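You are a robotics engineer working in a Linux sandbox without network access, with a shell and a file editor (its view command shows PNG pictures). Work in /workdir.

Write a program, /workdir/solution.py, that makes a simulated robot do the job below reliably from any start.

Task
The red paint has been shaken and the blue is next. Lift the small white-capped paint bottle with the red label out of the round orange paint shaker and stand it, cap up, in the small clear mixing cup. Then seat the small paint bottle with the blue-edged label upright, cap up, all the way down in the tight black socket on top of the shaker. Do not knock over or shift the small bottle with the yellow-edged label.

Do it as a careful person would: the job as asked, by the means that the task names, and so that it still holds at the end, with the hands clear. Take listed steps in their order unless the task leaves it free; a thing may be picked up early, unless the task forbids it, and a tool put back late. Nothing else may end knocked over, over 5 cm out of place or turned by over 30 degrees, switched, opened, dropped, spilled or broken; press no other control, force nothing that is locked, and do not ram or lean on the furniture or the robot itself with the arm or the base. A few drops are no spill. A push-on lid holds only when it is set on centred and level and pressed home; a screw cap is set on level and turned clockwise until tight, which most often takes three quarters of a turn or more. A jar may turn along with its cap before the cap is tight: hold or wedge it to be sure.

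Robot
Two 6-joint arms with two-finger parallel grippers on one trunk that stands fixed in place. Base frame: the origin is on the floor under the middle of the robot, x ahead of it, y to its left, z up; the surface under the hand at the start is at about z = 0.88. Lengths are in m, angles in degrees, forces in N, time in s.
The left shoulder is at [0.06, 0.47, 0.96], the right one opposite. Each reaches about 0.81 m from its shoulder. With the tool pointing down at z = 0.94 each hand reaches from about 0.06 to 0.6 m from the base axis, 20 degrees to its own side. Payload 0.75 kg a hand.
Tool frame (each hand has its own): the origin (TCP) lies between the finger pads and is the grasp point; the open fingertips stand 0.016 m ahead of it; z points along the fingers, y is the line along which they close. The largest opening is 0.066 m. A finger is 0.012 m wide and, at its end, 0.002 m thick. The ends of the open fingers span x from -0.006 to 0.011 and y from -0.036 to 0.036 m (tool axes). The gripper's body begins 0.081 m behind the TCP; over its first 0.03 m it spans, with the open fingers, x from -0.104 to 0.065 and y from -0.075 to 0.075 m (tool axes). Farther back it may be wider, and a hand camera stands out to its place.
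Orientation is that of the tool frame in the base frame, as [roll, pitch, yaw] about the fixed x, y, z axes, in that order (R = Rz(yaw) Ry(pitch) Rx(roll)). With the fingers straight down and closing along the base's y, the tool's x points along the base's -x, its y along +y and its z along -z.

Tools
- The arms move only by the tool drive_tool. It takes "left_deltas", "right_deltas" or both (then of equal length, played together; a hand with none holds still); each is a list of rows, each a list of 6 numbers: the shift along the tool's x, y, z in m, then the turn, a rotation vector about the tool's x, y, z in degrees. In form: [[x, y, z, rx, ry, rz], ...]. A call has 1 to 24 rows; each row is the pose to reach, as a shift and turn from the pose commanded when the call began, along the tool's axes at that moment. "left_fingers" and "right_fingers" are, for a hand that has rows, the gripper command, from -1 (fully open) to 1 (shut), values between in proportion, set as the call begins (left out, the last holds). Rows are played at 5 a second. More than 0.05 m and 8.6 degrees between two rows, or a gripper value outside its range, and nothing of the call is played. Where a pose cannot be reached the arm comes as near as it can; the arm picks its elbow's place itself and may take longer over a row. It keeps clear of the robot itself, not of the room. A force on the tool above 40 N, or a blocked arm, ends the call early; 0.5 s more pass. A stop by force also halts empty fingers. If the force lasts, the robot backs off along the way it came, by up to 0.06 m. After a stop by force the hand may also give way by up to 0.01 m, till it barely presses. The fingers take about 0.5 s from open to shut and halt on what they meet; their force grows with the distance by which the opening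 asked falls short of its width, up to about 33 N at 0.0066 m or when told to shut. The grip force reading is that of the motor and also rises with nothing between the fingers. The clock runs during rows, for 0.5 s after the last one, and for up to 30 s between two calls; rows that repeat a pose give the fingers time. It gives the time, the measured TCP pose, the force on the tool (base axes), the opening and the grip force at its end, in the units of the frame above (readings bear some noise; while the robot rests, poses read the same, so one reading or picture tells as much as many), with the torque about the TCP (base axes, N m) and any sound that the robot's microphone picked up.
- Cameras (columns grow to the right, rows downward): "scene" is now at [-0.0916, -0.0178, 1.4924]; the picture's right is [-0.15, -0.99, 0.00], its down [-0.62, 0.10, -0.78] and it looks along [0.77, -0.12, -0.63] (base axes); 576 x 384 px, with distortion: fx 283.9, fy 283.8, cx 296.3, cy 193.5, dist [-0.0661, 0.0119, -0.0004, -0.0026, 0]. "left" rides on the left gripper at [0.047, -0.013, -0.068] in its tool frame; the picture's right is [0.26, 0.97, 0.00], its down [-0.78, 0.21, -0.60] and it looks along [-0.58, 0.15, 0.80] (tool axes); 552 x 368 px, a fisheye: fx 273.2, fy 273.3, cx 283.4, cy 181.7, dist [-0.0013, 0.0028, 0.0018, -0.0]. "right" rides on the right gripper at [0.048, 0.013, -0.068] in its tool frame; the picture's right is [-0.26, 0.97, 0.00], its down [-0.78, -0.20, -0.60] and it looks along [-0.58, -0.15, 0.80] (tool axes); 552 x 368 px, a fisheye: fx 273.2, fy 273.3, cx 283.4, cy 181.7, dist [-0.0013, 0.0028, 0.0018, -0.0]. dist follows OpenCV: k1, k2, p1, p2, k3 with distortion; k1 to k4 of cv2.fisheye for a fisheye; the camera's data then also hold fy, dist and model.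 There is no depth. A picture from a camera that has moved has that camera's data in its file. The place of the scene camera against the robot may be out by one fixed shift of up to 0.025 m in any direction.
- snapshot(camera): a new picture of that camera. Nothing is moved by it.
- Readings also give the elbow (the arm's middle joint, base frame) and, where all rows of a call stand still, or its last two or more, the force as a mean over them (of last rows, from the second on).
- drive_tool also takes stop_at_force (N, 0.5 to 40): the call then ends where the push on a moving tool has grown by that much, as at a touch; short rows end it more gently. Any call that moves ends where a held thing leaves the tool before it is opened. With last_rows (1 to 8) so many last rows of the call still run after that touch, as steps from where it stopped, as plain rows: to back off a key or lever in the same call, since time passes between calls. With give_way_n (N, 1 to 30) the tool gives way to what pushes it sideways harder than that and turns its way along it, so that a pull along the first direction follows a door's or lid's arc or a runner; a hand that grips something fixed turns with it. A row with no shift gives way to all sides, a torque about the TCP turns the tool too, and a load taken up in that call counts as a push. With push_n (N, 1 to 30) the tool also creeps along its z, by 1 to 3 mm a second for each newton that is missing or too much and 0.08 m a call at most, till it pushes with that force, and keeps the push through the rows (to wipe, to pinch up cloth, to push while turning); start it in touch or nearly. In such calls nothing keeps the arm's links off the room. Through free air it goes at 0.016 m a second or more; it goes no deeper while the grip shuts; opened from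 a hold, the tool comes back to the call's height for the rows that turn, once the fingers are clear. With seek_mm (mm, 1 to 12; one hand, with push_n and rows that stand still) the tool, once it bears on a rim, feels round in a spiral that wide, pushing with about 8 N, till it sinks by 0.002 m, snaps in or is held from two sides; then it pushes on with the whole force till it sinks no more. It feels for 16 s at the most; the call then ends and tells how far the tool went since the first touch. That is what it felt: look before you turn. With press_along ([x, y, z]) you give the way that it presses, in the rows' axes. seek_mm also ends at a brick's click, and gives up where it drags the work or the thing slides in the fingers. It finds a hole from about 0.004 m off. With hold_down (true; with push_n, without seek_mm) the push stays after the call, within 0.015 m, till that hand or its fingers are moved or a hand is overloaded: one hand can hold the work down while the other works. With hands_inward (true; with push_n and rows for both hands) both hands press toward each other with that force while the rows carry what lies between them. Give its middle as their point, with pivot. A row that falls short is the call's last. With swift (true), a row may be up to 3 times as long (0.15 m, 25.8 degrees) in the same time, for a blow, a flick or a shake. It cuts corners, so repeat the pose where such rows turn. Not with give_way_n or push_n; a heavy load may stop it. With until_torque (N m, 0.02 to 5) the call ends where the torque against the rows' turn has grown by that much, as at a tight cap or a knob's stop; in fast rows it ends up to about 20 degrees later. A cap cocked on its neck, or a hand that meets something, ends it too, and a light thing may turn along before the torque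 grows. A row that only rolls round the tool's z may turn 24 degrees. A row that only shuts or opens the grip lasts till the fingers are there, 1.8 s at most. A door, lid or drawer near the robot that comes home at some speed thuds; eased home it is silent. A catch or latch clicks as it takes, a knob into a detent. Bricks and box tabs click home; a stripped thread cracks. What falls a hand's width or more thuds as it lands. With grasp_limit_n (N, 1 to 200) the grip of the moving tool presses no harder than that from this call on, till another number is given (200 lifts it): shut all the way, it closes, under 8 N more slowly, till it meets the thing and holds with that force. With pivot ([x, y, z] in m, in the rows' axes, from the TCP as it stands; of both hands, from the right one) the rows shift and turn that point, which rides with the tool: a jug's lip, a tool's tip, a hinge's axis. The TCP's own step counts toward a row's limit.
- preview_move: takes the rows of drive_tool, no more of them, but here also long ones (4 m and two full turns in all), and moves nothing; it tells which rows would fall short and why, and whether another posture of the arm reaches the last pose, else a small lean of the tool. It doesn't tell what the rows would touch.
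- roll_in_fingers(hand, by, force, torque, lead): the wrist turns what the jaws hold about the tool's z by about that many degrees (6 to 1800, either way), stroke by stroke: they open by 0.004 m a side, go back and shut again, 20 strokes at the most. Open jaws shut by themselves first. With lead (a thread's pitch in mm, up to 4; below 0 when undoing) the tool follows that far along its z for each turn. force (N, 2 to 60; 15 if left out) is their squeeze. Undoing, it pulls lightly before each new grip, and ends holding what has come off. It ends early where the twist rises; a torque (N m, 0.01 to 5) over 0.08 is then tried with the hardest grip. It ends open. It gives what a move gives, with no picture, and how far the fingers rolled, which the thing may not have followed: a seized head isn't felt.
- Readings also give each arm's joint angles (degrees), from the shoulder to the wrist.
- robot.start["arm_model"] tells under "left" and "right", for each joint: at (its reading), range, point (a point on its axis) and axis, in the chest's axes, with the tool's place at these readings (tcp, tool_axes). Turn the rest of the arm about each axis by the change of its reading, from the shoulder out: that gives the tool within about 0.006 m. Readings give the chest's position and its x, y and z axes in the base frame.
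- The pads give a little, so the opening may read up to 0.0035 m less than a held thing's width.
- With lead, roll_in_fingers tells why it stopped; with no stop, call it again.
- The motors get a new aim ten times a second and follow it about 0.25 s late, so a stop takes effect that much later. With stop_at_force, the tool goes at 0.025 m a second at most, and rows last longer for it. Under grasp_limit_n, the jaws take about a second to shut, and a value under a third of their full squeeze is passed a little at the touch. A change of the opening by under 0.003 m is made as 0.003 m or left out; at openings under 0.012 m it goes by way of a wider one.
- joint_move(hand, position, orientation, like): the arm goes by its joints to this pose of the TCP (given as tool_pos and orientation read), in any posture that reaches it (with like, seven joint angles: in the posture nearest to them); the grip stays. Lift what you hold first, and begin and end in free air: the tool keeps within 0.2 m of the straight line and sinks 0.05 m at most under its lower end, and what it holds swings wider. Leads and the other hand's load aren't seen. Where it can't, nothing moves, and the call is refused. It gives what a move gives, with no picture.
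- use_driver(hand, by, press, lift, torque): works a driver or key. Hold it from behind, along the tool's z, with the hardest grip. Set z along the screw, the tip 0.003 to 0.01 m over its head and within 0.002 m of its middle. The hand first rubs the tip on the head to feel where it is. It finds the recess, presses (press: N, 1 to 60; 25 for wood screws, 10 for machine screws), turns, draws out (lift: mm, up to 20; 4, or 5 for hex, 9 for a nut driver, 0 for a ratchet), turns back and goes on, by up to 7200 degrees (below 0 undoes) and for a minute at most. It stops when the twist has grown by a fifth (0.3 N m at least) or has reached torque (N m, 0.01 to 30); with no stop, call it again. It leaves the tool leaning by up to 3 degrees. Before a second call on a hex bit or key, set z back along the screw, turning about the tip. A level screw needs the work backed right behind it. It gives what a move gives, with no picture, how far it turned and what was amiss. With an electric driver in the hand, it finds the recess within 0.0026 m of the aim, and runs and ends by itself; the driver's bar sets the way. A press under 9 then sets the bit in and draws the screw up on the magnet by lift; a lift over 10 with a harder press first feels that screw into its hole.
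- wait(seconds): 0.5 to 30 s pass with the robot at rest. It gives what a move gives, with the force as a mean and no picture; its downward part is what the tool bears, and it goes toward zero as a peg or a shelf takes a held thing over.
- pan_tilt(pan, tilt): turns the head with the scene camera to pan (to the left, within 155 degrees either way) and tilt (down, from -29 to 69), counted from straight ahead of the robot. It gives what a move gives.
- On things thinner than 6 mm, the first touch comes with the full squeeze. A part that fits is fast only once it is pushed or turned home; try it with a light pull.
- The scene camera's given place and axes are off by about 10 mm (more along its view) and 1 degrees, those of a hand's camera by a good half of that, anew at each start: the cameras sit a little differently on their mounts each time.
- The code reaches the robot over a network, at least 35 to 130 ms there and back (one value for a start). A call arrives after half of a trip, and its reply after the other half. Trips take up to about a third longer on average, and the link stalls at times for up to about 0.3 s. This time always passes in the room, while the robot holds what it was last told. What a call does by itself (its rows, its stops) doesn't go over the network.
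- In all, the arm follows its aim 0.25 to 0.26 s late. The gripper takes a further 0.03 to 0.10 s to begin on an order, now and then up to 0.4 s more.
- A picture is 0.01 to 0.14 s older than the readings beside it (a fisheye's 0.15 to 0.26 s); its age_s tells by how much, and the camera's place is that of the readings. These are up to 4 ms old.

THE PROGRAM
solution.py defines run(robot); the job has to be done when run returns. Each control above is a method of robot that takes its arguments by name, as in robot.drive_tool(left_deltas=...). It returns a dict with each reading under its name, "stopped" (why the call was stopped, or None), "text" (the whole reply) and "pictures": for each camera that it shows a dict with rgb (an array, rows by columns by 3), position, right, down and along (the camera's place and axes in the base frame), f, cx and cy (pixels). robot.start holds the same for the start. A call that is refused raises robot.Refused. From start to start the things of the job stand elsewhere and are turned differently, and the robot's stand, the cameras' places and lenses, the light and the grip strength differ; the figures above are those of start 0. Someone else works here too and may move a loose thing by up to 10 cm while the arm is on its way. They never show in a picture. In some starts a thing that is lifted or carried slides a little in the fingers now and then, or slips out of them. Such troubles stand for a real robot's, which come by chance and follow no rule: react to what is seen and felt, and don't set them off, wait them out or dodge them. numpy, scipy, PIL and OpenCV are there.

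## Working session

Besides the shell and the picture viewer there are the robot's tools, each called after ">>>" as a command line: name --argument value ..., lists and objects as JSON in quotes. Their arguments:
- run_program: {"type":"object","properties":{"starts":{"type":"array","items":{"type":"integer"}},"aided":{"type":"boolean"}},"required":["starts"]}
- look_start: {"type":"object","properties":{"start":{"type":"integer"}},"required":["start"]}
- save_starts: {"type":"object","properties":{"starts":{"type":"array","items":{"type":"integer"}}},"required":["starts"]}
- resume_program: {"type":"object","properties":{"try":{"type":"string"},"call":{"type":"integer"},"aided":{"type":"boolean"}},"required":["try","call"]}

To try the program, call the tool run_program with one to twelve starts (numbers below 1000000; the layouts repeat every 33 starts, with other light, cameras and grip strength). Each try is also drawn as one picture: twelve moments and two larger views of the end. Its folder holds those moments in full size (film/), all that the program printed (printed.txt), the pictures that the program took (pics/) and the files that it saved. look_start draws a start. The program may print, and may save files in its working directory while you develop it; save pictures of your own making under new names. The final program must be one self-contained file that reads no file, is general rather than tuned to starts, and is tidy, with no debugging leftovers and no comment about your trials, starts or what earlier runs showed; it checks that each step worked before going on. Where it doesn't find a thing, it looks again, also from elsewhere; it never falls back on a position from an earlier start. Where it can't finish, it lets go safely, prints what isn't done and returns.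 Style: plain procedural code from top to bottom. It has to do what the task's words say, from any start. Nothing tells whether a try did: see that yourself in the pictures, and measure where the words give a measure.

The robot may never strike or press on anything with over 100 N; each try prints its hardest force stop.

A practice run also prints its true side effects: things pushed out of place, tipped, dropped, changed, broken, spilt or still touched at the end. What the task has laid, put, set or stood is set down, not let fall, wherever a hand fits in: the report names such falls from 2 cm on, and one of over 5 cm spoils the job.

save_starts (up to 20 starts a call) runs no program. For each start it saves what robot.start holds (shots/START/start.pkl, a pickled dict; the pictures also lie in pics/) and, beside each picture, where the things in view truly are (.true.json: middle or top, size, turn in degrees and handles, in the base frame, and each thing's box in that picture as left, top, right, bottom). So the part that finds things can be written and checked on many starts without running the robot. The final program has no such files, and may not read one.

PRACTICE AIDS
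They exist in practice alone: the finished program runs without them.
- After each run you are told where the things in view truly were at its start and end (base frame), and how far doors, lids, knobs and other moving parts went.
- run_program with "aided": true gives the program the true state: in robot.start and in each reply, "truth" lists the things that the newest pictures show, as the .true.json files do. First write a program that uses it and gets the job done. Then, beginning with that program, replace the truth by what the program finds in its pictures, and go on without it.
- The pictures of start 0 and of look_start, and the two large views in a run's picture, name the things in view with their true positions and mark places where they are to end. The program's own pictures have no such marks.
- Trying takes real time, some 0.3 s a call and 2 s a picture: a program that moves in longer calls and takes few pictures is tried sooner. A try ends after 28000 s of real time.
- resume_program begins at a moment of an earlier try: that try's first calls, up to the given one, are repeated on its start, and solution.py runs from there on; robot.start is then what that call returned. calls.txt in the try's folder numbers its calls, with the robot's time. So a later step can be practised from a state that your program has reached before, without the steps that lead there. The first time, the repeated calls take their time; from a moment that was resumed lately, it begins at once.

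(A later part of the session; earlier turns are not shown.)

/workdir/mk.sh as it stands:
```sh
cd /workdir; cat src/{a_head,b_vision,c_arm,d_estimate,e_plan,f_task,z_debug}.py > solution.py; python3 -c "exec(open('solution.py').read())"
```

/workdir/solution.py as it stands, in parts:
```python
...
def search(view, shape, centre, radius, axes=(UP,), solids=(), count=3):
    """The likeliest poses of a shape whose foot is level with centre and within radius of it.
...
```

```bash
cd /workdir && cat src/e_plan.py
```

```text
# ---------------------------------------------------------------- planning

MARGIN = 0.026              # room kept round the hand and its bottle
LIFT = 0.038
CAP, BODY = 0.017, 0.0263   # widths of a bottle
# Balls (x, y, z, radius) round a finger, with y counted outward from its pad, and round the hand.
FINGER_BALLS = np.array([(0, 1.5, 13, 3), (5, 1.5, 13, 3), (-2, 4, 3, 5), (6, 4, 3, 5), (-4, 6, -8, 7), (7, 6, -8, 7),
                         (-7, 9, -21, 10), (7, 9, -21, 10), (0, 14, -42, 21), (0, 16, -65, 26)]) / 1000
HAND_BALLS = np.array([(0, 50, -100, 32), (0, -50, -100, 32), (0, 0, -110, 40), (45, 0, -85, 26), (-48, 0, -115, 32),
                       (-80, 0, -105, 28), (-82, 0, -122, 32), (0, 0, -150, 50), (0, 0, -200, 50)]) / 1000
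# Where a bottle is left: the floor, the rim's height over it, the heights at which the hand
# stops to look, and the way the bottle points.
IN_CUP = SimpleNamespace(name='cup', floor=CUP_FLOOR, rim=0.046, stages=(0.05, 0.02), axis=UP)
IN_SOCKET = SimpleNamespace(name='shaker', floor=SEAT, rim=0.008, stages=(0.014,), axis=UP)


def on_bench(middle, axis=UP):
    """A place to stand or lay a bottle with its middle over a point."""
    return SimpleNamespace(name='bench', floor=BED if is_lying(axis) else BENCH, rim=0.0, stages=(0.01,),
                           axis=axis, point=middle - 0.039 * axis)


def site_foot(w, site):
    return np.r_[(site.point if site.name == 'bench' else place_of(w, site.name))[:2], site.floor]


def clearance(w, arm, p, R, gap=None, ignore=()):
    """How near the hand comes to the bench and the things; with no gap given, as it is now, bottle and all.

    The bench's height is known better than the things' places, so it gets less of a margin.
    A low thing on the map may be only a stain, so it never quite bars the way.
    """
    finger = FINGER_BALLS + [0, (gap or arm.gap) / 2, 0, 0]
    balls = [finger, finger * [1, -1, 1, 1], HAND_BALLS]
    if arm.held and not gap:
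        balls += [np.r_[arm.held.foot + z * arm.held.axis, 0.014][None] for z in (0.012, 0.026, 0.04)]
    balls = np.vstack(balls)
    centres, radii = balls[:, :3] @ R.T + p, balls[:, 3]
    above = (centres[:, 2] - radii).min() - BENCH
    least = min(4 * above, above + 0.012)
    for shape, foot, axis in solids_but(w, *ignore):
        levels = np.linspace(0, shape.profile[-1, 0], 25)
        height = (centres - foot) @ axis
        aside = np.linalg.norm(centres - foot - height[:, None] * axis, axis=1)
        apart = np.hypot(np.maximum(aside[:, None] - np.interp(levels, *shape.profile.T), 0), height[:, None] - levels)
        least = min(least, (apart.min(1) - radii).min())
    if w.bench:
        links = np.linspace(arm.shoulder, p - HAND * R[:, 2], 12)
        low = np.hypot(on_map(w.bench.low, centres), np.maximum(centres[:, 2] - BENCH - CLUTTER, 0)) - radii
        least = min(least, (on_map(w.bench.room, centres) - radii).min(), on_map(w.bench.room, links).min() - 0.055,
                    max(0.003, 2 * low.min()))
    return least


def joint_path(arm, stops):
    """The tool's poses on the way through some postures, each joint turning evenly."""
    poses = []
    for a, b in zip(stops, stops[1:]):
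        count = int(np.linalg.norm((b - a) * [0.5, 0.5, 0.4, 0.25, 0.25, 0.2]) / 0.027) + 1
        poses += [forward(arm, q)[:2] for q in np.linspace(a, b, count + 1)[1:]]
    return poses


def overhang(w, foot):
    """A penalty for holding a bottle high, over another one, or near the bench's edge."""
    others = [flat_distance(foot, place) for shape, place, _ in solids_but(w) if shape is BOTTLE]
    return (2 * (foot[2] - BENCH) + 5 * max(0.0, w.bench.front + 0.06 - foot[0])
            + 10 * max(0.0, 0.05 - min(others, default=1.0)))


def travel(w, arm, p, R):
    """Goes to a pose by the shortest way that keeps clear, if need be raised or drawn back."""
    start = tool_pose(w, arm)
    halfway = (start[0] + p) / 2, turn(turn_vector(R @ start[1].T) / 2) @ start[1]
    first, last = (clearance(w, arm, *pose) - 0.002 for pose in (start, (p, R)))
    ways = [(-np.inf, [])]
    for back in (0, 0.04, 0.08, 0.13, 0.2):
        for rise in (0, 0.02, 0.04, 0.07, 0.11, 0.17):
            a, m, b = [(place + [-back, 0, rise], rotation) for place, rotation in (start, halfway, (p, R))]
            for places in ([a], [m], [b], [a, m], [a, b]):
                cost = np.linalg.norm(np.diff([start[0]] + [place for place, _ in places] + [p], axis=0), axis=1).sum()
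                cost += 0.03 * max(strain(arm, *pose) for pose in places)
                if arm.held:
                    cost += max(overhang(w, place + rotation @ arm.held.foot) for place, rotation in places)
                ways.append((cost, places))
    best, least = None, 0.016
    for _, places in sorted(ways, key=lambda way: way[0]):
        stops = [true_joints(w, arm)] + [posture(arm, *pose) for pose in places + [(p, R)]]
        if all(q is not None for q in stops):
            poses, lack = joint_path(arm, stops), 0.0
            for place, rotation in poses:
                wanted = min(MARGIN, first + 0.3 * np.linalg.norm(place - start[0]), last + 0.3 * np.linalg.norm(place - p))
                room = clearance(w, arm, place, rotation)
                lack = max(lack, wanted - room + (room < min(0.002, first, last)))
                if lack > least:
                    break
            if lack < least:
                best, least = poses, lack
            if lack == 0:
                break
    if best is None:
        raise Trouble('no free way for the %s arm' % arm.hand)
    note('travel', arm.hand, p.round(3), 'lack %.3f' % least, len(best))  # DEBUG
    go(w, arm, best[:-1] + [(p, R)])


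def go(w, arm, poses, touching=False, coming_from=None):
    """Follows poses and makes sure that nothing was hit and that a held bottle is still there."""
    poses = debug_poses(w, arm, poses, touching)  # DEBUG
    stopped = follow(w, arm, poses, touching, coming_from)
    if arm.held is not None and arm.gap < 0.008:
        raise Trouble('the bottle slipped out of the fingers')
    if stopped:
        raise Trouble('the arm was stopped: %s' % stopped)


def go_straight(w, arm, p, R, step=0.02, touching=False):
    go(w, arm, between(tool_pose(w, arm), (p, R), step), touching)


def make_grip(pitch, height, depth, gap):
    """A grip at a height on a bottle, so far ahead of the TCP, and the gap to come with.

    The pitch (degrees) is the tool's when the bottle is upright.
    """
    axis = UP @ tool_rotation(0, np.radians(pitch))
    return SimpleNamespace(foot=np.array([0.002, 0.0, depth]) - height * axis, axis=axis, gap=gap,
                           width=CAP if height > 0.055 else BODY, stands=10 < pitch < 90 and height > 0.055)


def grips(lying):
    """The ways to hold a bottle, as (cost, grip); some of those for a lying one only serve to shift it."""
    if not lying:
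        return [(((pitch - 62) / 17) ** 2, make_grip(pitch, 0.0625, 0.009, 0.042)) for pitch in np.arange(30, 71, 2.5)]
    ways = [(((pitch - 40) / 17) ** 2, make_grip(pitch, 0.065, 0.007, 0.03)) for pitch in range(15, 41, 5)]
    return ways + [(1 + (lean / 35) ** 2 + flip / 180, make_grip(lean + flip, height, 0.009, gap))
                   for lean in range(-45, 46, 15) for flip in (0, 180)
                   for height, gap in ((0.016, 0.037), (0.034, 0.037), (0.068, 0.028))]


def hand_pose(grip, foot, heading, axis=UP):
    """The tool's pose that puts a bottle held with this grip on a foot, along an axis."""
    R = tool_rotation(heading, np.arctan2(-grip.axis[2], -grip.axis[0]))
    for a, b in ((R @ grip.axis, UP), (UP, axis)):
        R = turn(unit(np.cross(a, b)) * angle_between(a, b)) @ R
    return foot - R @ grip.foot, R


def best_heading(w, arm, grip, foot, axis, rise, ignore):
    """The cheapest heading to take or leave a bottle at a pose and lift it by rise: (cost, heading)."""
    best = np.inf, None
    if is_lying(axis):
        ahead, swings = np.arctan2(axis[1], axis[0]) + np.pi * (grip.axis[0] > 0), (6, 12, 18)
    else:
        ahead, swings = heading_to(arm, foot), (10, 20, 30, 45, 60)
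    for swing in np.radians([0] + [sign * size for size in swings for sign in (-1, 1)]):
        p, R = hand_pose(grip, foot, ahead + swing, axis)
        places = [p, p + rise * UP, p - 0.035 * R[:, 2], p - 0.07 * R[:, 2]]
        cost = (swing / 0.7) ** 2 + max(strain(arm, place, R) for place in places)
        if cost < best[0]:
            room = min(clearance(w, arm, place, R, grip.gap, ignore) for place in places)
            cost += 6 * max(0, 1 - room / MARGIN) ** 2
            if room > 0.001 and cost < best[0]:
                best = cost, ahead + swing
    return best


def hover_height(grip, site):
    """How high over a site's floor a bottle arrives: clear of the rim by as much as it could still slide."""
    return site.rim + np.clip(0.097 + grip.foot @ grip.axis, 0.013, 0.028)


def possible_picks(w, name, foot, axis, arms, standing_only=False):
    """The ways to take a bottle from a pose, as (cost, arm, grip, heading), the cheapest first."""
    picks = []
    for arm in arms:
        for cost, grip in grips(is_lying(axis)):
            if grip.stands or not standing_only:
                more, heading = best_heading(w, arm, grip, foot, axis, LIFT, (name,))
                missed = sum(hand == arm.hand and np.linalg.norm(other - grip.foot) < 0.012 for hand, other in w.misses)
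                if heading is not None:
                    picks.append((cost + more + 2 * (arm.hand == 'left') + missed ** 2, arm, grip, heading))
    return sorted(picks, key=lambda pick: pick[0])


def best_transfer(w, name, picks, site):
    """The best of some picks for a bottle that is to go to a site, with the whole cost.

    Some reach is kept in hand, as the bottle may come to sit lower and steeper than planned.
    """
    best = np.inf, None, None, None
    for cost, arm, grip, heading in picks:
        if cost < best[0] and (grip.stands or is_lying(site.axis)):
            swing = turn([0, -0.04 * (not is_lying(site.axis)), 0])
            steeper = SimpleNamespace(foot=swing @ grip.foot, axis=swing @ grip.axis, gap=grip.gap)
            cost += best_heading(w, arm, steeper, site_foot(w, site), site.axis, hover_height(grip, site) + 0.008,
                                 (name, site.name))[0]
            if cost < best[0]:
                best = cost, arm, grip, heading
    return best


def free_spots(w, near, name):
    """Bare places on the bench, clear of its edge and of all things but one, those nearest to a point first."""
    spots = grid(BENCH)[::3, ::3].reshape(-1, 3)
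    spots = spots[(on_map(cv2.blur(w.bench.bare, (7, 7)), spots) > 0.85) & (on_map(w.bench.room, spots) > 0.08)]
    spots = spots[spots[:, 0] > w.bench.front + 0.05]
    for shape, foot, axis in solids_but(w, name):
        for point in (foot, foot + 0.07 * axis):
            spots = spots[np.linalg.norm((spots - point)[:, :2], axis=1) > shape.profile[:, 1].max() + 0.045]
    return sorted(spots, key=lambda spot: flat_distance(spot, near))[:40]


def viewpoint(w, arm, point, distance, swing=0.0, pitch=70):
    """A free pose from which the hand's camera has a point in the open part of its picture, or None."""
    for more in (0, 0.03, 0.06, 0.10, 0.15):
        for steepness in range(pitch, 34, -7):
            R = tool_rotation(heading_to(arm, point) + swing, np.radians(steepness))
            p = point + R @ [0.3 * (distance + more) - 0.027, 0, -distance - more]
            if strain(arm, p, R) < 1 and clearance(w, arm, p, R, OPEN) > 0.035:
                return p, R
    return None


def park(w, arm):
    """Draws an empty hand back to its own side, pointing down."""
    side = np.sign(arm.shoulder[1])
    p, R = tool_pose(w, arm)[0], tool_rotation(0, np.pi / 2)
    if side * p[1] < 0.36:
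        travel(w, arm, np.array([0.21, side * max(side * p[1], 0.12), 1.14]), R)
    if not 0.36 <= side * p[1] < 0.5 or p[2] < 1.1 or p[0] > 0.25:
        travel(w, arm, np.array([0.21, side * 0.41, 1.14]), R)
```

```bash
cd /workdir && cat src/f_task.py
```

```text
# ---------------------------------------------------------------- finding things

WORK_AREA = np.array([0.45, 0.0, BENCH])
LYING = [np.array([np.cos(a), np.sin(a), 0.0]) for a in np.linspace(0, 2 * np.pi, 32, endpoint=False)]
LEANING = [UP] + [unit(UP + lean * aside) for lean in (0.14, 0.3) for aside in LYING[::4]]


def title(name):
    return name if name in ('cup', 'shaker') else name + ' bottle'


def is_vacant(w, shape, point):
    """Whether no known thing is in the way of a shape with its middle at a point."""
    return all(flat_distance(point, foot + 0.035 * axis) > 0.8 * (shape.profile[0, 1] + other.profile[0, 1])
               for other, foot, axis in solids_but(w))


def is_on_bench(w, points):
    """Whether points lie on the open part of the bench round the shaker."""
    near = np.linalg.norm((points - place_of(w, 'shaker'))[..., :2], axis=-1) < 0.45
    return near & (points[..., 0] > w.bench.front - 0.02) & (on_map(w.bench.room, points) > -OVERHANG)


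def survey(w):
    """Finds the shaker and the things round it with the head's camera, then with the right hand's.

    The difference tells where the head's camera truly is, for the map of the bench.
    """
    for arm in w.arms.values():
        park(w, arm)
    w.things, w.bench = {}, None
    for pan, tilt in ((0, 42), (-20, 48), (20, 48), (0, 30)):
        view = scene_view(w, pan, tilt)
        shakers = [foot for score, foot, _ in search(view, SHAKER, WORK_AREA, 0.45, count=1) if score > 0.5]
        if shakers:
            break
    else:
        raise Trouble('the shaker is nowhere to be seen')
    shaker, front = shakers[0], bare_wood(view, shakers[0])[1]
    put(w, 'shaker', SHAKER, shaker, 0.025)
    if 'red' not in w.set_down:
        put(w, 'red', BOTTLE, np.r_[shaker[:2], SEAT], 0.003)
    for kind, shape, least, count in (('can', CAN, 0.57, 4), ('cup', CUP, 0.5, 1), ('bottle', BOTTLE, 0.52, 4)):
        for score, foot, _ in search(view, shape, shaker, 0.32, solids=solids_but(w), count=count):
            plain = foot[0] > front and share_in_sight(view, shape, foot, UP, solids_but(w)) > 0.5
            note('survey', kind, round(score, 2), plain, (foot - shaker).round(3))  # DEBUG
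            if score > least and plain and is_vacant(w, shape, foot):
                put(w, kind if count == 1 else '%s %d' % (kind, len(w.x)), shape, foot, 0.01)
    entries = [thing.index for thing in w.things.values()]
    by_head = np.array([np.r_[w.x[index], BENCH] for index in entries])
    get_bearings(w, w.arms['right'])
    by_hand = np.array([np.r_[w.x[index], BENCH] for index in entries])
    scale = np.clip((by_hand.std(0).sum() + 0.005) / (by_head.std(0).sum() + 0.005), 0.9, 1.1)
    view.p = by_hand.mean(0) + scale * (view.p - by_head.mean(0))
    say('scale', round(scale, 3))  # DEBUG
    map_bench(w, view)


def get_bearings(w, arm):
    """Clears the other arm away, and calibrates this one on the things if that is still to do."""
    for other in w.arms.values():
        if other is not arm:
            park(w, other)
    middle = np.mean([place_of(w, name) for name in w.things if not name.startswith('can')], axis=0)
    for distance, swing, pitch in ((0.22, 0.0, 77), (0.2, -0.4, 56), (0.2, 0.35, 63), (0.28, 0, 70)):
        if arm.looks < 2:
            look_at(w, arm, middle + 0.03 * UP, distance, swing, pitch, 'shaker')
    if not arm.looks:
        raise Trouble('the %s camera does not show the shaker' % arm.hand)


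def look_at(w, arm, point, distance, swing=0.0, pitch=63, wanted=None):
    """Takes an empty hand's camera to a view of a point; None if there is no room for that."""
    pose = viewpoint(w, arm, point, distance, swing, pitch)
    if pose is None:
        return None
    travel(w, arm, *pose)
    return look(w, arm, wanted)


def inspect(w, arm, name, swing=0.0, distance=0.14):
    """Looks at a thing from close by; gives the names of the things found."""
    view = look_at(w, arm, place_of(w, name) + 0.035 * w.things[name].axis, distance, swing, wanted=name)
    return view.found if view else set()


def confirm(w, arm, name):
    """Looks for a thing at its last place and among the unnamed bottles; drops what isn't there."""
    for key in [name] + [key for key in w.things if key.startswith('bottle') and name not in ('cup', 'shaker')]:
        found = set()
        for swing, distance in ((0.0, 0.14), (-0.55, 0.11), (0.55, 0.11)):
            found |= inspect(w, arm, key, swing, distance) if key in w.things else set()
            if name in found:
                return True
        if key not in found and key != 'shaker':
            w.things.pop(key, None)
    return False


def candidates(w, view, shape, centre, radius, lying):
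    """Poses (foot, axis) on the bench at which a picture may show a cup or bottle that isn't known."""
    solids = solids_but(w, 'cup')
    found = search(view, shape, np.r_[centre[:2], BENCH], radius, solids=solids, count=12)
    if lying:
        found += search(view, shape, np.r_[centre[:2], BED], radius, LYING, solids, count=12)
    return [(foot, axis) for score, foot, axis in sorted(found, key=lambda candidate: -candidate[0])
            if score > 0.4 and is_on_bench(w, foot + 0.035 * axis) and is_vacant(w, shape, foot + 0.035 * axis)][:6]


def discover(w, view, shape, centre, radius):
    """Enters the cup or the bottles that a hand's picture shows round a point: standing, lying or leaning."""
    found = candidates(w, view, shape, centre, radius, shape is BOTTLE)
    for site in (IN_CUP, IN_SOCKET):
        if shape is BOTTLE and site.name in view.found:
            found += [pose for _, *pose in search(view, shape, site_foot(w, site), 0.01, LEANING, solids_but(w), 1)]
    for foot, axis in found:
        key = 'cup' if shape is CUP else 'bottle %d' % len(w.x)
        note('discover', key, foot.round(3), axis.round(2))  # DEBUG
        if key not in w.things:
            put(w, key, shape, foot, 0.003, None if foot[2] == BENCH else axis)
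            if not locate(w, view, key):
                del w.things[key]


def changes(w, view):
    """Places where a picture from the head shows something that the bench's map doesn't, the plainest first."""
    first, places = w.bench.view, grid(BED)
    pixels = project(first, places)
    new = np.linalg.norm(sample(view.opponent, pixels) - sample(first.opponent, pixels), axis=2) > 13
    new &= (sample(view.colours['pale'], pixels) > 0.3) & is_on_bench(w, places)
    new[new] = ~covered(places[new], first.p, solids_but(w))
    weight, found = cv2.GaussianBlur(new.astype(np.float32), (0, 0), 1.5), []
    while weight.max() > 0.2 and len(found) < 4:
        found.append(places[np.unravel_index(weight.argmax(), weight.shape)])
        note('change', found[-1].round(3), weight.max().round(2))  # DEBUG
        weight[np.linalg.norm(places - found[-1], axis=2) < 0.06] = 0
    return found


def places_to_search(w, arm, name, shape):
    """Points and distances from which to look for a lost thing: where it fell, where the head sees one, all round."""
    shaker = place_of(w, 'shaker')
    if name in w.dropped:
        yield np.r_[w.dropped.pop(name)[:2], BED], 0.2
    park(w, arm)
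    view = scene_view(w, *w.bench.view.aim)
    yield from [(place, 0.16) for place in changes(w, view)]
    yield from [(place_of(w, site) + 0.05 * UP, 0.16) for site in ('cup', 'shaker') if site in w.things]
    yield from [(foot + 0.035 * UP, 0.16) for foot, _ in candidates(w, view, shape, shaker, 0.35, False)[:3]]
    for shift in ((-0.1, 0.1, 0), (-0.1, -0.1, 0), (0.07, 0.07, 0), (0.07, -0.08, 0), (-0.1, 0.25, 0)):
        yield shaker + shift, 0.24


def find(w, arm, name):
    """Makes sure where a thing is: at its last place, or wherever the head or the hand sees it."""
    get_bearings(w, arm)
    if confirm(w, arm, name):
        return
    if name == 'shaker':
        return survey(w)
    shape = CUP if name == 'cup' else BOTTLE
    for point, distance in places_to_search(w, arm, name, shape):
        view = look_at(w, arm, point, distance, pitch=77)
        if view:
            discover(w, view, shape, point, 0.7 * distance)
            if confirm(w, arm, name):
                return
    raise Trouble('the %s is nowhere to be seen' % title(name))


# ---------------------------------------------------------------- handling a bottle

def check_grip(w, arm, view):
    """Measures how the held bottle sits in the fingers, as it may have slid or swung."""
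    p, R = tool_pose(w, arm)
    held = arm.held
    solids = [solid for solid in solids_but(w) if solid[0] is SHAKER and held_foot(w, arm)[2] < SEAT + 0.007]

    def refine(foot, axis):
        return fit(view, BOTTLE, foot, axis, solids, (0.004, 0.06), (6, 4, 3, 2, 2))

    fits = [refine(p + R @ held.foot, R @ held.axis)]
    if fits[0] is None or fits[0].quality < 0.8:
        slides = np.stack(np.meshgrid(np.arange(-18, 18, 0.6), np.arange(-10, 10, 0.6)), -1).reshape(-1, 2) / 1000
        guesses = []
        for swing in np.arange(-0.48, 0.5, 0.06):
            axis = R @ turn([0, swing, 0]) @ held.axis
            foot, shifts = p + R @ [0.002, 0, 0.009] - 0.07 * axis, slides @ [axis, np.cross(axis, R[:, 1])]
            scores = match_scores(view, BOTTLE, foot, axis, shifts, solids)
            guesses.append((scores.max(), foot + shifts[scores.argmax()], axis))
        fits += [refine(foot, axis) for _, foot, axis in sorted(guesses, key=lambda guess: -guess[0])[:4]]
    merits = [seen.quality + 0.05 * (i == 0) if seen else 0 for i, seen in enumerate(fits)]
    if max(merits) < 0.6:
        say('grip not seen', merits)  # DEBUG
        return False
    best = fits[np.argmax(merits)]
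    say('held', ((best.foot - p) @ R * 1e3).round(1), 'd', (((best.foot - p) @ R - held.foot) * 1e3).round(1), np.degrees(np.arcsin([-(best.axis @ R)[2], (best.axis @ R)[1]])).round(1), 'q', np.round(merits, 2), 'world', best.foot.round(4), np.degrees(best.axis[:2]).round(1), debug_tilt(best.foot))  # DEBUG
    held.foot, held.axis = (best.foot - p) @ R, best.axis @ R
    return True


def held_foot(w, arm):
    return held_solids(w, arm)[0][1]


def look_holding(w, arm, wanted=None):
    """Looks at the things and at the bottle in the fingers, unless that is only being shifted."""
    for _ in range(2):
        view = look(w, arm, wanted)
        if arm.gap < 0.008:
            raise Trouble('the bottle slipped out of the fingers')
        if not arm.held.stands or check_grip(w, arm, view):
            return view
    raise Trouble('the %s does not show in the fingers' % title(arm.held.name))


def pick(w, arm, name, grip, heading):
    """Takes a bottle, looking at it on the way, and lifts it a little."""
    planned, lying = place_of(w, name), is_lying(w.things[name].axis)
    flip = np.pi * (grip.axis[0] > 0)
    swing = heading - np.arctan2(w.things[name].axis[1], w.things[name].axis[0]) - flip
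    w.misses.append((arm.hand, grip.foot))

    def goal(short=0.0):
        axis = w.things[name].axis
        p, R = hand_pose(grip, place_of(w, name), np.arctan2(axis[1], axis[0]) + flip + swing if lying else heading, axis)
        return p - short * R[:, 2], R

    travel(w, arm, *goal(0.07))
    for short in (0.07, 0.035, 0.0):
        if short < 0.07:
            go_straight(w, arm, *goal(short), 0.012)
        found = look(w, arm, name).found
        if flat_distance(place_of(w, name), planned) > 0.015 or name not in found and short and not lying:
            raise Trouble('the %s is not where it was' % title(name))
        if short == 0.07:
            set_fingers(w, arm, grip.gap)
    for _ in range(3):
        miss = settle(w, arm, *goal(), within=0.0012, tries=4)
        if np.linalg.norm(miss) < 0.0025:
            break
        go_straight(w, arm, *goal(0.015), 0.012)
    p, R = tool_pose(w, arm)
    set_fingers(w, arm, grip.width + 0.007)
    set_fingers(w, arm, 0.0)
    say('pick', name, 'miss', (miss * 1e3).round(1), 'gap', arm.gap, 'shifted', ((tool_pose(w, arm)[0] - p) * 1e3).round(1), debug_tilt(place_of(w, name) + .037 * (w.things[name].axis - UP)), (place_of(w, name) + .037 * w.things[name].axis).round(3))  # DEBUG
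    if not -0.0036 < arm.gap - grip.width < 0.004:
        raise Trouble('the fingers missed the %s' % title(name))
    arm.held = SimpleNamespace(name=name, **vars(grip))
    if not lying:
        arm.held.foot, arm.held.axis = (place_of(w, name) - p) @ R, w.things[name].axis @ R
    del w.things[name]
    w.set_down.discard(name)
    w.misses.clear()


def lift(w, arm, height):
    p, R = tool_pose(w, arm)
    go_straight(w, arm, p + height * UP, R, 0.008, touching=True)


def lookouts(w, arm, view, site, heading):
    """Free poses from which the cup or the shaker shows beside the held bottle, the best first."""
    shape, foot = w.things[site.name].shape, site_foot(w, site)
    ahead, aside = np.array([[np.cos(heading), np.sin(heading), 0], [-np.sin(heading), np.cos(heading), 0]])
    trial, rated = SimpleNamespace(**vars(view)), []
    for rise in (hover_height(arm.held, site), 0.055, 0.03):
        for back in (0.03, 0.06, 0.09, 0.12):
            for side in (0.045, 0.0, -0.045):
                p, R = hand_pose(arm.held, foot + rise * UP - back * ahead + side * aside, heading)
                room = clearance(w, arm, p, R)
                if strain(arm, p, R) < 6 and room > 0.012:
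                    trial.p, trial.R = p + R @ arm.mount[0], R @ arm.mount[1]
                    bottle = BOTTLE, p + R @ arm.held.foot, UP
                    share = share_in_sight(trial, shape, place_of(w, site.name), UP, solids_but(w, site.name) + [bottle])
                    rated.append((min(share, 0.85) + 30 * min(room, MARGIN) - 2 * back - overhang(w, bottle[1]), p, R))
    return [(p, R) for _, p, R in sorted(rated, key=lambda entry: -entry[0])]


def heading_at(w, arm, site):
    """The best heading to leave the held bottle at a site: (cost, heading)."""
    return best_heading(w, arm, arm.held, site_foot(w, site), site.axis, hover_height(arm.held, site), (site.name,))


def reach_for(w, arm, site):
    heading = heading_at(w, arm, site)[1]
    if heading is None:
        raise Trouble('the %s arm does not reach the %s with this grip' % (arm.hand, site.name))
    return heading


def sight(w, arm, site):
    """Makes sure that the cup or the shaker is still there, if need be from a place near to it."""
    view, name = look_holding(w, arm), site.name
    if name == 'bench' or name == 'shaker' and name in view.found:
        return
    for attempt in range(4):
        planned, poses = place_of(w, name), lookouts(w, arm, view, site, reach_for(w, arm, site))
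        if poses:
            travel(w, arm, *poses[min(3 * attempt, len(poses) - 1)])
            view = look_holding(w, arm, name)
            if name in view.found:
                if flat_distance(place_of(w, name), planned) < 0.015:
                    return
                continue
        head = scene_view(w)
        solids = solids_but(w, name) + held_solids(w, arm)
        for score, foot, _ in search(head, w.things[name].shape, planned, 0.15, solids=solids, count=1):
            say('head', name, round(score, 2), ((foot - planned) * 1e3).round())  # DEBUG
            if score > 0.65 and flat_distance(foot, planned) > 0.02:
                put(w, name, w.things[name].shape, foot, 0.015)
    raise Trouble('the %s does not show beside the bottle' % name)


def lower(w, arm, site):
    """Brings the held bottle over a site and lowers it stage by stage, correcting its aim at each."""
    heading, planned, hover = reach_for(w, arm, site), site_foot(w, site), hover_height(arm.held, site)

    def pose(height):
        return hand_pose(arm.held, site_foot(w, site) + height * UP, heading, site.axis)

    travel(w, arm, *pose(hover))
    for height in (hover,) + site.stages:
        if height < hover:
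            go_straight(w, arm, *pose(height), 0.008)
        view = look_holding(w, arm)
        if flat_distance(site_foot(w, site), planned) > 0.008:
            raise Trouble('the %s has been moved' % site.name)
        settle(w, arm, *pose(height), arm.held.foot, 0.0008 if site is IN_SOCKET else 0.002)
        say('stage', site.name, height, 'miss', ((site_foot(w, site) - held_foot(w, arm)) * 1e3).round(1), site.name in view.found)  # DEBUG
    if site.name in w.things and site.name not in view.found:
        shape, foot = w.things[site.name].shape, place_of(w, site.name)
        if share_in_sight(view, shape, foot, UP, blockers(w, arm, site.name)) > 0.25:
            raise Trouble('the %s does not show under the bottle' % site.name)
    go_straight(w, arm, *pose(0.007), 0.005)
    for _ in range(2):
        for height in np.arange(0.003, -0.016, -0.0015):
            go(w, arm, [pose(height)], touching=True, coming_from=pose(height + 0.005))
            reached = held_foot(w, arm)[2] - site.floor
            say('down', round(height, 4), ((held_foot(w, arm) - site_foot(w, site)) * 1e3).round(1), w.robot.calls[-1][2][arm.hand + '_contact_force'])  # DEBUG
            if reached < 0 or reached < 0.002 and reached - height > 0.004:
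                break
        look_holding(w, arm)
        if held_foot(w, arm)[2] < site.floor + 0.004 or is_lying(site.axis):
            return
    raise Trouble('the %s does not go right down' % title(arm.held.name))


def let_go(w, arm, site):
    """Opens the fingers round the bottle that was set down, and backs away."""
    held, (_, foot, axis) = arm.held, held_solids(w, arm)[0]
    put(w, held.name, BOTTLE, np.r_[foot[:2], site.floor], 0.003, None if site.floor == BENCH else axis)
    arm.held = None
    w.set_down.add(held.name)
    relax(w, arm)
    set_fingers(w, arm, held.width + 0.007)
    back_off(w, arm)


def back_off(w, arm):
    """Draws an empty hand back along its fingers and opens it."""
    set_fingers(w, arm, 0.036)
    p, R = tool_pose(w, arm)
    if clearance(w, arm, p, R, OPEN) < MARGIN:
        move(w, arm, p - 0.06 * R[:, 2], R, 0.012)
    set_fingers(w, arm, OPEN)


def put_aside(w, arm):
    """Leaves the held bottle on a free spot of the bench near by, on the robot's side of the shaker."""
    _, foot, axis = held_solids(w, arm)[0]
    for spot in free_spots(w, [min(foot[0], place_of(w, 'shaker')[0] - 0.1), foot[1]], None):
        site = on_bench(spot, UP if arm.held.stands else unit(axis * [1, 1, 0]))
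        if heading_at(w, arm, site)[0] < 6:
            lower(w, arm, site)
            return let_go(w, arm, site)
    raise Trouble('no free spot for the %s' % title(arm.held.name))


# ---------------------------------------------------------------- the job

JOBS = (('red', IN_CUP), ('blue', IN_SOCKET))


def choose_way(w, name, site):
    """How a bottle gets to its site, or else a step nearer: (arm, grip, heading, where to).

    It may first have to be stood on a spot from which an arm gets there, and before that be laid
    down so that an arm can stand it up.
    """
    foot, axis, arms = place_of(w, name), w.things[name].axis, w.arms.values()
    picks = possible_picks(w, name, foot, axis, arms)
    cost, *way = best_transfer(w, name, picks, site)
    ways = [(cost + 4 * is_lying(axis), *way, site)]
    if ways[0][0] > 4:
        for spot in free_spots(w, foot if is_lying(axis) else (foot + site_foot(w, site)) / 2, name)[:24]:
            cost, *way = best_transfer(w, name, picks, on_bench(spot))
            if cost < min(way[0] for way in ways) - 3.5:
                onward = best_transfer(w, name, possible_picks(w, name, spot, UP, arms), site)[0]
                ways.append((cost + 0.5 * onward + 2.5 + 6 * flat_distance(spot, foot), *way, on_bench(spot)))
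    if is_lying(axis) and min(way[0] for way in ways) > 16:
        for spot in free_spots(w, foot, name)[:12]:
            for bed in [on_bench(spot, direction) for direction in LYING[::4]]:
                cost, *way = best_transfer(w, name, picks[:8], bed)
                if cost < min(way[0] for way in ways) - 8:
                    onward = possible_picks(w, name, site_foot(w, bed), bed.axis, arms, True) + [(np.inf,)]
                    ways.append((cost + onward[0][0] + 4, *way, bed))
    cost, arm, grip, heading, goal = min(ways, key=lambda way: way[0])
    if cost == np.inf:
        raise Trouble('no arm can take the %s to the %s' % (title(name), site.name))
    say('plan', name, arm.hand, 'cost %.1f of' % cost, len(picks), len(ways), 'pitch %.0f' % np.degrees(np.arctan2(-grip.axis[2], -grip.axis[0])), 'hang %.3f' % -(grip.foot @ grip.axis), 'swing %.0f' % np.degrees(heading - heading_to(arm, foot)), 'from', foot.round(3), axis.round(2), 'to', goal.name, site_foot(w, goal).round(2), goal.axis.round(1))  # DEBUG
    return arm, grip, heading, goal


def transfer(w, name, site):
    """Takes a bottle to its site, or a step of the way there; goes on with one that is already held."""
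    arm = next((arm for arm in w.arms.values() if arm.held), None)
    if arm is None:
        find(w, w.arms['right'], site.name)
        find(w, w.arms['right'], name)
        debug_move(w, 'cup' if name == 'red' else name)  # DEBUG
        arm, grip, heading, goal = choose_way(w, name, site)
        get_bearings(w, arm)
        pick(w, arm, name, grip, heading)
        arm.held.goal = goal
        lift(w, arm, LIFT)
    goal = arm.held.goal
    sight(w, arm, goal)
    lower(w, arm, goal)
    let_go(w, arm, goal)


def is_placed(w, name, site):
    """Looks from two sides whether a bottle that was set down stands upright, right down in its site."""
    if name not in w.set_down or name not in w.things or w.things[name].z < site.floor - 0.02:
        return False
    if site.name not in w.things or flat_distance(place_of(w, name), site_foot(w, site)) > 0.025:
        return False
    arm = min(w.arms.values(), key=lambda arm: flat_distance(tool_pose(w, arm)[0], place_of(w, name)))
    feet, axes = [], []
    for swing in (0.4, -0.4, 0.0):
        if len(feet) < 2 and {name, site.name} <= inspect(w, arm, name, swing, 0.11):
            feet.append(place_of(w, name) - site_foot(w, site))
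            axes.append(w.things[name].axis)
            say('verify', name, (feet[-1] * 1e3).round(1), np.degrees(axes[-1][:2]).round(1), debug_tilt(place_of(w, name)))  # DEBUG
    if not feet:
        return False
    off, tilt = np.mean(feet, axis=0), np.degrees(angle_between(np.mean(axes, axis=0), UP))
    if site is IN_CUP:
        return np.hypot(off[0], off[1]) < 0.013 and tilt < 7
    return np.hypot(off[0], off[1]) < 0.005 and off[2] < 0.003 and tilt < 3.5


def recover(w, give_up):
    """Brings the hands back to a safe state after a step went wrong; a held bottle stays held at first."""
    for arm in w.arms.values():
        relax(w, arm)
        if arm.held and arm.gap < 0.008:
            w.dropped[arm.held.name], arm.held = held_foot(w, arm), None
            w.robot.wait(seconds=2)
        if arm.held:
            if clearance(w, arm, *tool_pose(w, arm)) < 0.02:
                in_cup = 'cup' in w.things and flat_distance(held_foot(w, arm), place_of(w, 'cup')) < 0.04
                lift(w, arm, max(0.03, in_cup * (CUP_FLOOR + 0.07 - held_foot(w, arm)[2])))
            if give_up:
                put_aside(w, arm)
        elif arm.gap < OPEN - 0.004:
            back_off(w, arm)


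def run(robot):
    w = make_world(robot)
    for arm in w.arms.values():
        command_present_pose(w, arm, robot.start)
    left_to_do, attempts, failed = list(JOBS), 0, 0
    while left_to_do and attempts < 24 and failed < 5:
        try:
            if failed:
                recover(w, give_up=failed > 1)
            if w.bench is None:
                survey(w)
            if is_placed(w, *left_to_do[0]):
                left_to_do.pop(0)
            else:
                attempts += 1
                transfer(w, *left_to_do[0])
            failed = 0
        except (Trouble, robot.Refused) as trouble:
            say('TROUBLE', trouble)  # DEBUG
            print('Setback:', trouble)
            failed += 1
    try:
        recover(w, give_up=True)
        for arm in w.arms.values():
            park(w, arm)
    except (Trouble, robot.Refused) as trouble:
        print('Setback:', trouble)
    for name, site in left_to_do:
        print('Not done: the %s is not in the %s.' % (title(name), site.name))
```

```bash
cd /workdir && cat src/z_debug.py && cat t8.py && cat s.sh n.sh
```

```text
import pickle, time
LOG = []
def note(*a):
    LOG.append(' '.join(str(x) for x in a))
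def say(*a):
    note('##', *a)
NV = [0]
TRUTH = [None]
def truth(w, *names):
    return [(t['name'][6:], t['centre'], t.get('tilt', t.get('now'))) for t in (TRUTH[0] or []) if t['name'] in names]
def debug_view(w, view, found):
    NV[0] += 1
    im = cv2.resize(view.lens['rgb'][:, :, ::-1], None, fx=2, fy=2, interpolation=cv2.INTER_CUBIC)
    for shape, foot, axis in solids_but(w) + (held_solids(w, view.arm) if hasattr(view, 'arm') else []):
        uv = project(view, outline(view, shape, foot, axis, 3)[0])
        for u in uv[in_sight(view, uv)]:
            cv2.circle(im, tuple((((u + .5) * 2 - .5) * 16).astype(int).tolist()), 12, (0, 255, 0), -1, cv2.LINE_AA, 4)
    cv2.putText(im, '%d %s' % (NV[0], ','.join(found)), (10, 720), 0, .9, (0, 255, 255), 2)
    cv2.imwrite('dbg_%03d.jpg' % NV[0], im)
    note('VIEW', NV[0], found, 'off', np.degrees(w.x[view.arm.offsets]).round(1) if hasattr(view, 'arm') else '')
SAVED = []
def debug_save(w, view):
    import copy
    SAVED.append(dict(pic=view.lens, hand=view.arm.hand, truth=TRUTH[0], w=copy.deepcopy(dict(x=w.x, P=w.P, arms={h: {k: v for k, v in vars(a).items() if k != 'held'} | dict(held=a.held and {k: v for k, v in vars(a.held).items() if k != 'goal'}) for h, a in w.arms.items()},
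        things={n: dict(vars(t), shape=[k for k in ('BOTTLE', 'SHAKER', 'CUP', 'CAN') if globals()[k] is t.shape][0]) for n, t in w.things.items()}))))
class Spy:
    def __init__(self, robot):
        self.r = robot; self.start = robot.start; self.Refused = robot.Refused; self.calls = []
    def __getattr__(self, n):
        def f(**kw):
            r = getattr(self.r, n)(**kw)
            self.calls.append((n, kw, r))
            if 'truth' in r: TRUTH[0] = r['truth']
            extra = [l for l in r['text'].split('\n') if not l.startswith(('time', 'left', 'right', 'chest', 'head', 'taken'))]
            if extra or r['stopped']: say('CALL', len(self.calls), n, r.get('time'), r['stopped'], [e[:200] for e in extra])
            return r
        return f
_run = run
def run(robot):
    spy = Spy(robot)
    np.set_printoptions(suppress=True, linewidth=200)
    try:
        _run(spy)
    finally:
        open('notes.txt', 'w').write('\n'.join(LOG))
        pickle.dump(SAVED, open('views.pkl', 'wb'))
        pickle.dump((robot.start, spy.calls), open('calls.pkl', 'wb'))
def debug_tilt(foot):
    b = [t for t in (TRUTH[0] or []) if t['name'] == 'paint bottle']
    if not b: return ''
    t = min(b, key=lambda t: np.linalg.norm(np.array(t['centre']) - foot - [0, 0, .037]))
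    return 'TRUE %s tilt %s' % (t['centre'], t['tilt'])

def debug_map(w, rgb):
    im = rgb[:, :, ::-1].copy()
    im[w.bench.room <= -.029] = im[w.bench.room <= -.029] * .5 + np.array([0, 0, 127])
    im[(w.bench.room > 0) & (w.bench.bare == 0)] //= 2
    cv2.imwrite('map.png', cv2.resize(im.transpose(1, 0, 2)[::-1, ::-1][:100], None, fx=3, fy=3, interpolation=cv2.INTER_NEAREST))
    say('front', round(place_of(w, 'shaker')[0] - w.bench.front, 3), {n: (place_of(w, n) - place_of(w, 'shaker'))[:2].round(3).tolist() for n in w.things})



MODE = 'slip'
RNG = [None]; DROPPED = set()
def debug_poses(w, arm, poses, touching):
    """practice only: upsets each bottle once"""
    if RNG[0] is None: RNG[0] = np.random.default_rng(int(w.robot.start['pictures']['scene']['rgb'].sum()) + 1)
    rng = RNG[0]
    if MODE == 'drop' and arm.held and arm.held.name not in DROPPED and len(poses) > 6 and not touching:
        DROPPED.add(arm.held.name)
        k = int(len(poses) * rng.uniform(0.25, 0.8))
        follow(w, arm, poses[:k])
        say('DROP', arm.held.name, held_foot(w, arm).round(3))
        set_fingers(w, arm, 0.03); set_fingers(w, arm, 0.0)
        return [tool_pose(w, arm)]
    if MODE == 'slip' and arm.held and arm.held.name not in DROPPED and len(poses) > 3 and touching:
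        DROPPED.add(arm.held.name)
        follow(w, arm, poses, True)
        p, R = tool_pose(w, arm); a = rng.uniform(0, 6.28)
        move(w, arm, p + rng.uniform(0.002, .012) * np.array([np.cos(a), np.sin(a), 0]), R)
        say('DROP', arm.held.name, held_foot(w, arm).round(3))
        set_fingers(w, arm, 0.03); set_fingers(w, arm, 0.0)
        return [tool_pose(w, arm)]
    if MODE == 'tip' and arm.held and arm.held.name not in DROPPED and len(poses) > 6 and not touching:
        DROPPED.add(arm.held.name)
        s = place_of(w, 'shaker')
        for _ in range(3000):
            foot = s + [rng.uniform(-.16, -.02), rng.uniform(-.04, .14), 0.01]; a = rng.uniform(0, 6.28); d = np.array([np.cos(a), np.sin(a), 0])
            if not all(flat_distance(foot + t * d, f) > sh.profile[:, 1].max() + .018 for sh, f, _ in solids_but(w) for t in (0, .03, .06, .085)): continue
            if (foot + .09 * d)[0] < w.bench.front + .03: continue
            pose = hand_pose(arm.held, foot, heading_to(arm, foot), unit(UP + .5 * d))
            if strain(arm, *pose) < 3 and clearance(w, arm, *pose, 0.03) > 0.01: break
        else: return poses
        travel(w, arm, pose[0] + .03 * UP, pose[1]); move(w, arm, *pose)
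        say('TIP', arm.held.name, held_foot(w, arm).round(3), d.round(2))
        set_fingers(w, arm, 0.03); move(w, arm, pose[0] - .05 * pose[1][:, 2], pose[1]); set_fingers(w, arm, 0.0)
        return [tool_pose(w, arm)]
    return poses

def debug_move(w, name):
    if MODE == 'move' and name in w.things and name in ('cup', 'blue') and name not in DROPPED:
        DROPPED.add(name); rng = RNG[0]
        for _ in range(3000):
            a = rng.uniform(0, 6.28); d = rng.uniform(.03, .1) * np.array([np.cos(a), np.sin(a), 0]); p = place_of(w, name) + d
            if p[0] > w.bench.front + .04 and all(flat_distance(p, f) > sh.profile[:, 1].max() + .05 for sh, f, _ in solids_but(w, name)): break
        w.x[w.things[name].index] += d[:2]
        say('FAKE', name, d.round(3))
import sys; sys.argv=sys.argv[:1]
from sw import *
import sw
D=pickle.load(open('S.pkl','rb'))
NEW=round_shape([(0,33.8,'any','any'),(152,33.8,None,'any'),(177,15.5,None,None),(197,7,None,None)],[(133.5,33.8,'pale')],('not wood',(20,60,100,140,160)))
seenst=set(); R={k:[] for k in ('old','new','cup','bottle')}
for run,p in D:
    n=int(run.split('start')[1])
    if n in seenst and run!='021_start63': continue
    seenst.add(n); t=world(n%33); view=make_view(p)
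    sc,s,_=search(view,SHAKER,WORK_AREA,0.45,count=1)[0]; front=bare_wood(view,s)[1]
    solids=[(SHAKER,s,UP),(BOTTLE,np.r_[s[:2],SEAT],UP)]
    rel={k:place_of(t,k)-place_of(t,'shaker') for k in t.things}
    for key,shape,names,count in (('old',CAN,('can 1','can 2'),7),('new',NEW,('can 1','can 2'),7),('cup',CUP,('cup',),3),('bottle',BOTTLE,('blue','yellow'),4)):
        for score,foot,_ in search(view,shape,s,0.32,solids=solids,count=count):
            if foot[0]<front: continue
            f=fit(view,shape,foot,UP,solids,(0.01,0.02)); e=min(flat_distance(foot-s,rel[k]) for k in names)
            R[key].append((e,score,f.quality if f else 0,n,*(foot-s)[:2],sc))
pickle.dump(R,open('R.pkl','wb')); print(len(seenst)+1,'shaker score min',min(r[-1] for r in R['cup']))
for k,v in R.items():
    v=np.array(v); real=v[v[:,0]<.033]; ph=v[v[:,0]>=.033]
    print(k,'real',len(real),'score',np.percentile(real[:,1],[0,5,50]).round(2),'q',np.percentile(real[:,2],[0,5,50]).round(2),'sum',np.sort(real[:,1]+real[:,2])[:4].round(2),'err',np.percentile(real[:,0],[50,90,100]).round(3))
    print('   phantoms',[(int(r[3]),*r[[1,2,4,5]].round(2).tolist()) for r in ph[np.argsort(-ph[:,1]-ph[:,2])][:5]])
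#!/bin/bash
# s.sh RUN : short story of a run
python3 - "$@" <<'P'
import sys,re,numpy as np
for run in sys.argv[1:]:
    print('=====',run); view=0
    for l in open(f'runs/{run}/notes.txt').read().replace('np.float64','').split('\n'):
        if l.startswith('VIEW'): view=int(l.split()[1])
        if not l.startswith('## '): continue
        l=re.sub(r'\s+',' ',l[3:]).replace('[ ','[').replace(' ]',']')
        if l.startswith(('down','front','stage')) or 'cost inf' in l or l.startswith('CALL') and " None ['stops so far" in l: continue
        if l.startswith('held'):
            d=np.array(re.search(r' d \[(.*?)\]',l).group(1).split(),float)
            if np.linalg.norm(d)<3.5: continue
            l=re.sub(r'q \[.*?\] ','',l)
        if l.startswith('verify'):
            v=[np.array(x.split(),float) for x in re.findall(r'\[(.*?)\]',l)[:2]]
            if np.abs(v[0]).max()<3.5 and np.abs(v[1]).max()<2 and l.endswith((' 0',' 1')): l='ok '+l.split()[1]
        print(view,l[:190])
P
#!/bin/bash
# n.sh RUN : the marked notes of a run
grep '^##' runs/$1/notes.txt | grep -v '^## CALL.*None \[.stops so far' | sed 's/^## //; s/np.float64//g' | cut -c1-${2:-200}
```

```bash
cd /workdir && export OMP_NUM_THREADS=1 OPENBLAS_NUM_THREADS=1 && sed -i "s/^MODE = 'slip'/MODE = ''/" src/z_debug.py && bash mk.sh && head -5 sw.py && time python3 t8.py
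```

```text
# synthetic worlds for testing the planner offline
import sys,glob,json,pickle,time,numpy as np
exec(open('solution.py').read())
np.set_printoptions(suppress=True,linewidth=200)
def truth_of(n):
47 shaker score min 0.6640994433607149
old real 94 score [0.62 0.68 0.76] q [0.57 0.63 0.9 ] sum [1.21 1.25 1.3  1.32] err [0.009 0.015 0.029]
   phantoms [(3, 0.52, 0.64, -0.01, 0.33), (5050, 0.51, 0.66, 0.02, 0.34), (64, 0.49, 0.64, 0.01, 0.33), (25, 0.49, 0.64, -0.08, 0.23), (63, 0.53, 0.6, -0.09, 0.16)]
new real 94 score [0.65 0.69 0.77] q [0.52 0.68 0.93] sum [1.19 1.2  1.4  1.43] err [0.01  0.018 0.029]
   phantoms [(57, 0.49, 0.71, -0.02, 0.33), (3, 0.52, 0.64, -0.01, 0.33), (64, 0.48, 0.68, 0.01, 0.33), (5050, 0.49, 0.64, 0.02, 0.34), (25, 0.47, 0.66, -0.07, 0.24)]
cup real 47 score [0.74 0.75 0.83] q [0.67 0.72 0.81] sum [1.52 1.52 1.53 1.54] err [0.007 0.013 0.026]
   phantoms [(26, 0.57, 0.71, -0.04, 0.25), (22, 0.64, 0.62, 0.15, 0.3), (8128, 0.53, 0.69, -0.04, 0.26), (21, 0.51, 0.7, 0.01, 0.26), (60, 0.56, 0.66, -0.04, 0.26)]
bottle real 94 score [0.6  0.65 0.76] q [0.82 0.85 0.91] sum [1.47 1.51 1.52 1.52] err [0.005 0.008 0.025]
   phantoms [(9, 0.66, 0.94, 0.11, -0.02), (61, 0.6, 0.94, 0.11, -0.03), (62, 0.56, 0.94, 0.11, -0.02), (22, 0.57, 0.88, 0.11, -0.02), (2017, 0.58, 0.84, 0.11, -0.02)]
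real	2m3.268s
user	2m0.547s
sys	0m0.803s
```

```bash
cd /workdir && cat > final.py <<'P'
import re, ast, sys
parts = []
for n in 'a_head b_vision c_arm d_estimate e_plan f_task'.split():
    lines = [l for l in open(f'src/{n}.py').read().split('\n') if '# DEBUG' not in l]
    parts.append('\n'.join(lines).strip('\n'))
text = '\n\n\n'.join(parts) + '\n'
out = sys.argv[1] if len(sys.argv) > 1 else 'solution.py'
open(out, 'w').write(text)
tree = ast.parse(text)
for i, l in enumerate(text.split('\n'), 1):
    if len(l) > 120: print('long', i, len(l))
    if l != l.rstrip(): print('trailing', i)
    if re.search(r'debug|DEBUG|\bnote\(|\bsay\(|truth|open\(', l): print('leftover', i, l)
loads = {n.id for n in ast.walk(tree) if isinstance(n, ast.Name) and isinstance(n.ctx, ast.Load)}
for node in tree.body:
    names = [node.name] if isinstance(node, (ast.FunctionDef, ast.ClassDef)) else [n.id for n in ast.walk(node) if isinstance(n, ast.Name) and isinstance(n.ctx, ast.Store)]
    for n in names:
        if n not in loads and n != 'run': print('unused global', n)
    if isinstance(node, ast.FunctionDef):
        st = {n.id for n in ast.walk(node) if isinstance(n, ast.Name) and isinstance(n.ctx, ast.Store)} | {a.arg for a in ast.walk(node) if isinstance(a, ast.arg)}
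        ld = {n.id for n in ast.walk(node) if isinstance(n, ast.Name) and isinstance(n.ctx, ast.Load)}
        if st - ld - {'_'}: print('unused local', node.name, st - ld - {'_'})
ns = {}; exec(text, ns)
import builtins
known = set(ns) | set(dir(builtins)) | {n.id for n in ast.walk(tree) if isinstance(n, ast.Name) and isinstance(n.ctx, ast.Store)} | {a.arg for a in ast.walk(tree) if isinstance(a, ast.arg)} | {n.name for n in ast.walk(tree) if isinstance(n, (ast.FunctionDef, ast.ExceptHandler))}
print('undefined', loads - known, 'lines', text.count('\n'))
attrs_set = {k.arg for n in ast.walk(tree) if isinstance(n, ast.Call) and getattr(n.func, 'id', '') == 'SimpleNamespace' for k in n.keywords} | {n.attr for n in ast.walk(tree) if isinstance(n, ast.Attribute) and isinstance(n.ctx, ast.Store)}
attrs_get = {n.attr for n in ast.walk(tree) if isinstance(n, ast.Attribute) and isinstance(n.ctx, ast.Load)}
print('unused attrs', attrs_set - attrs_get - {None})
P
python3 final.py /tmp/clean.py; cp -r src old/src_022
```

```text
long 745 121
long 761 123
long 778 121
long 944 124
long 1304 122
long 1352 121
undefined set() lines 1569
unused attrs {'rgb'}
```

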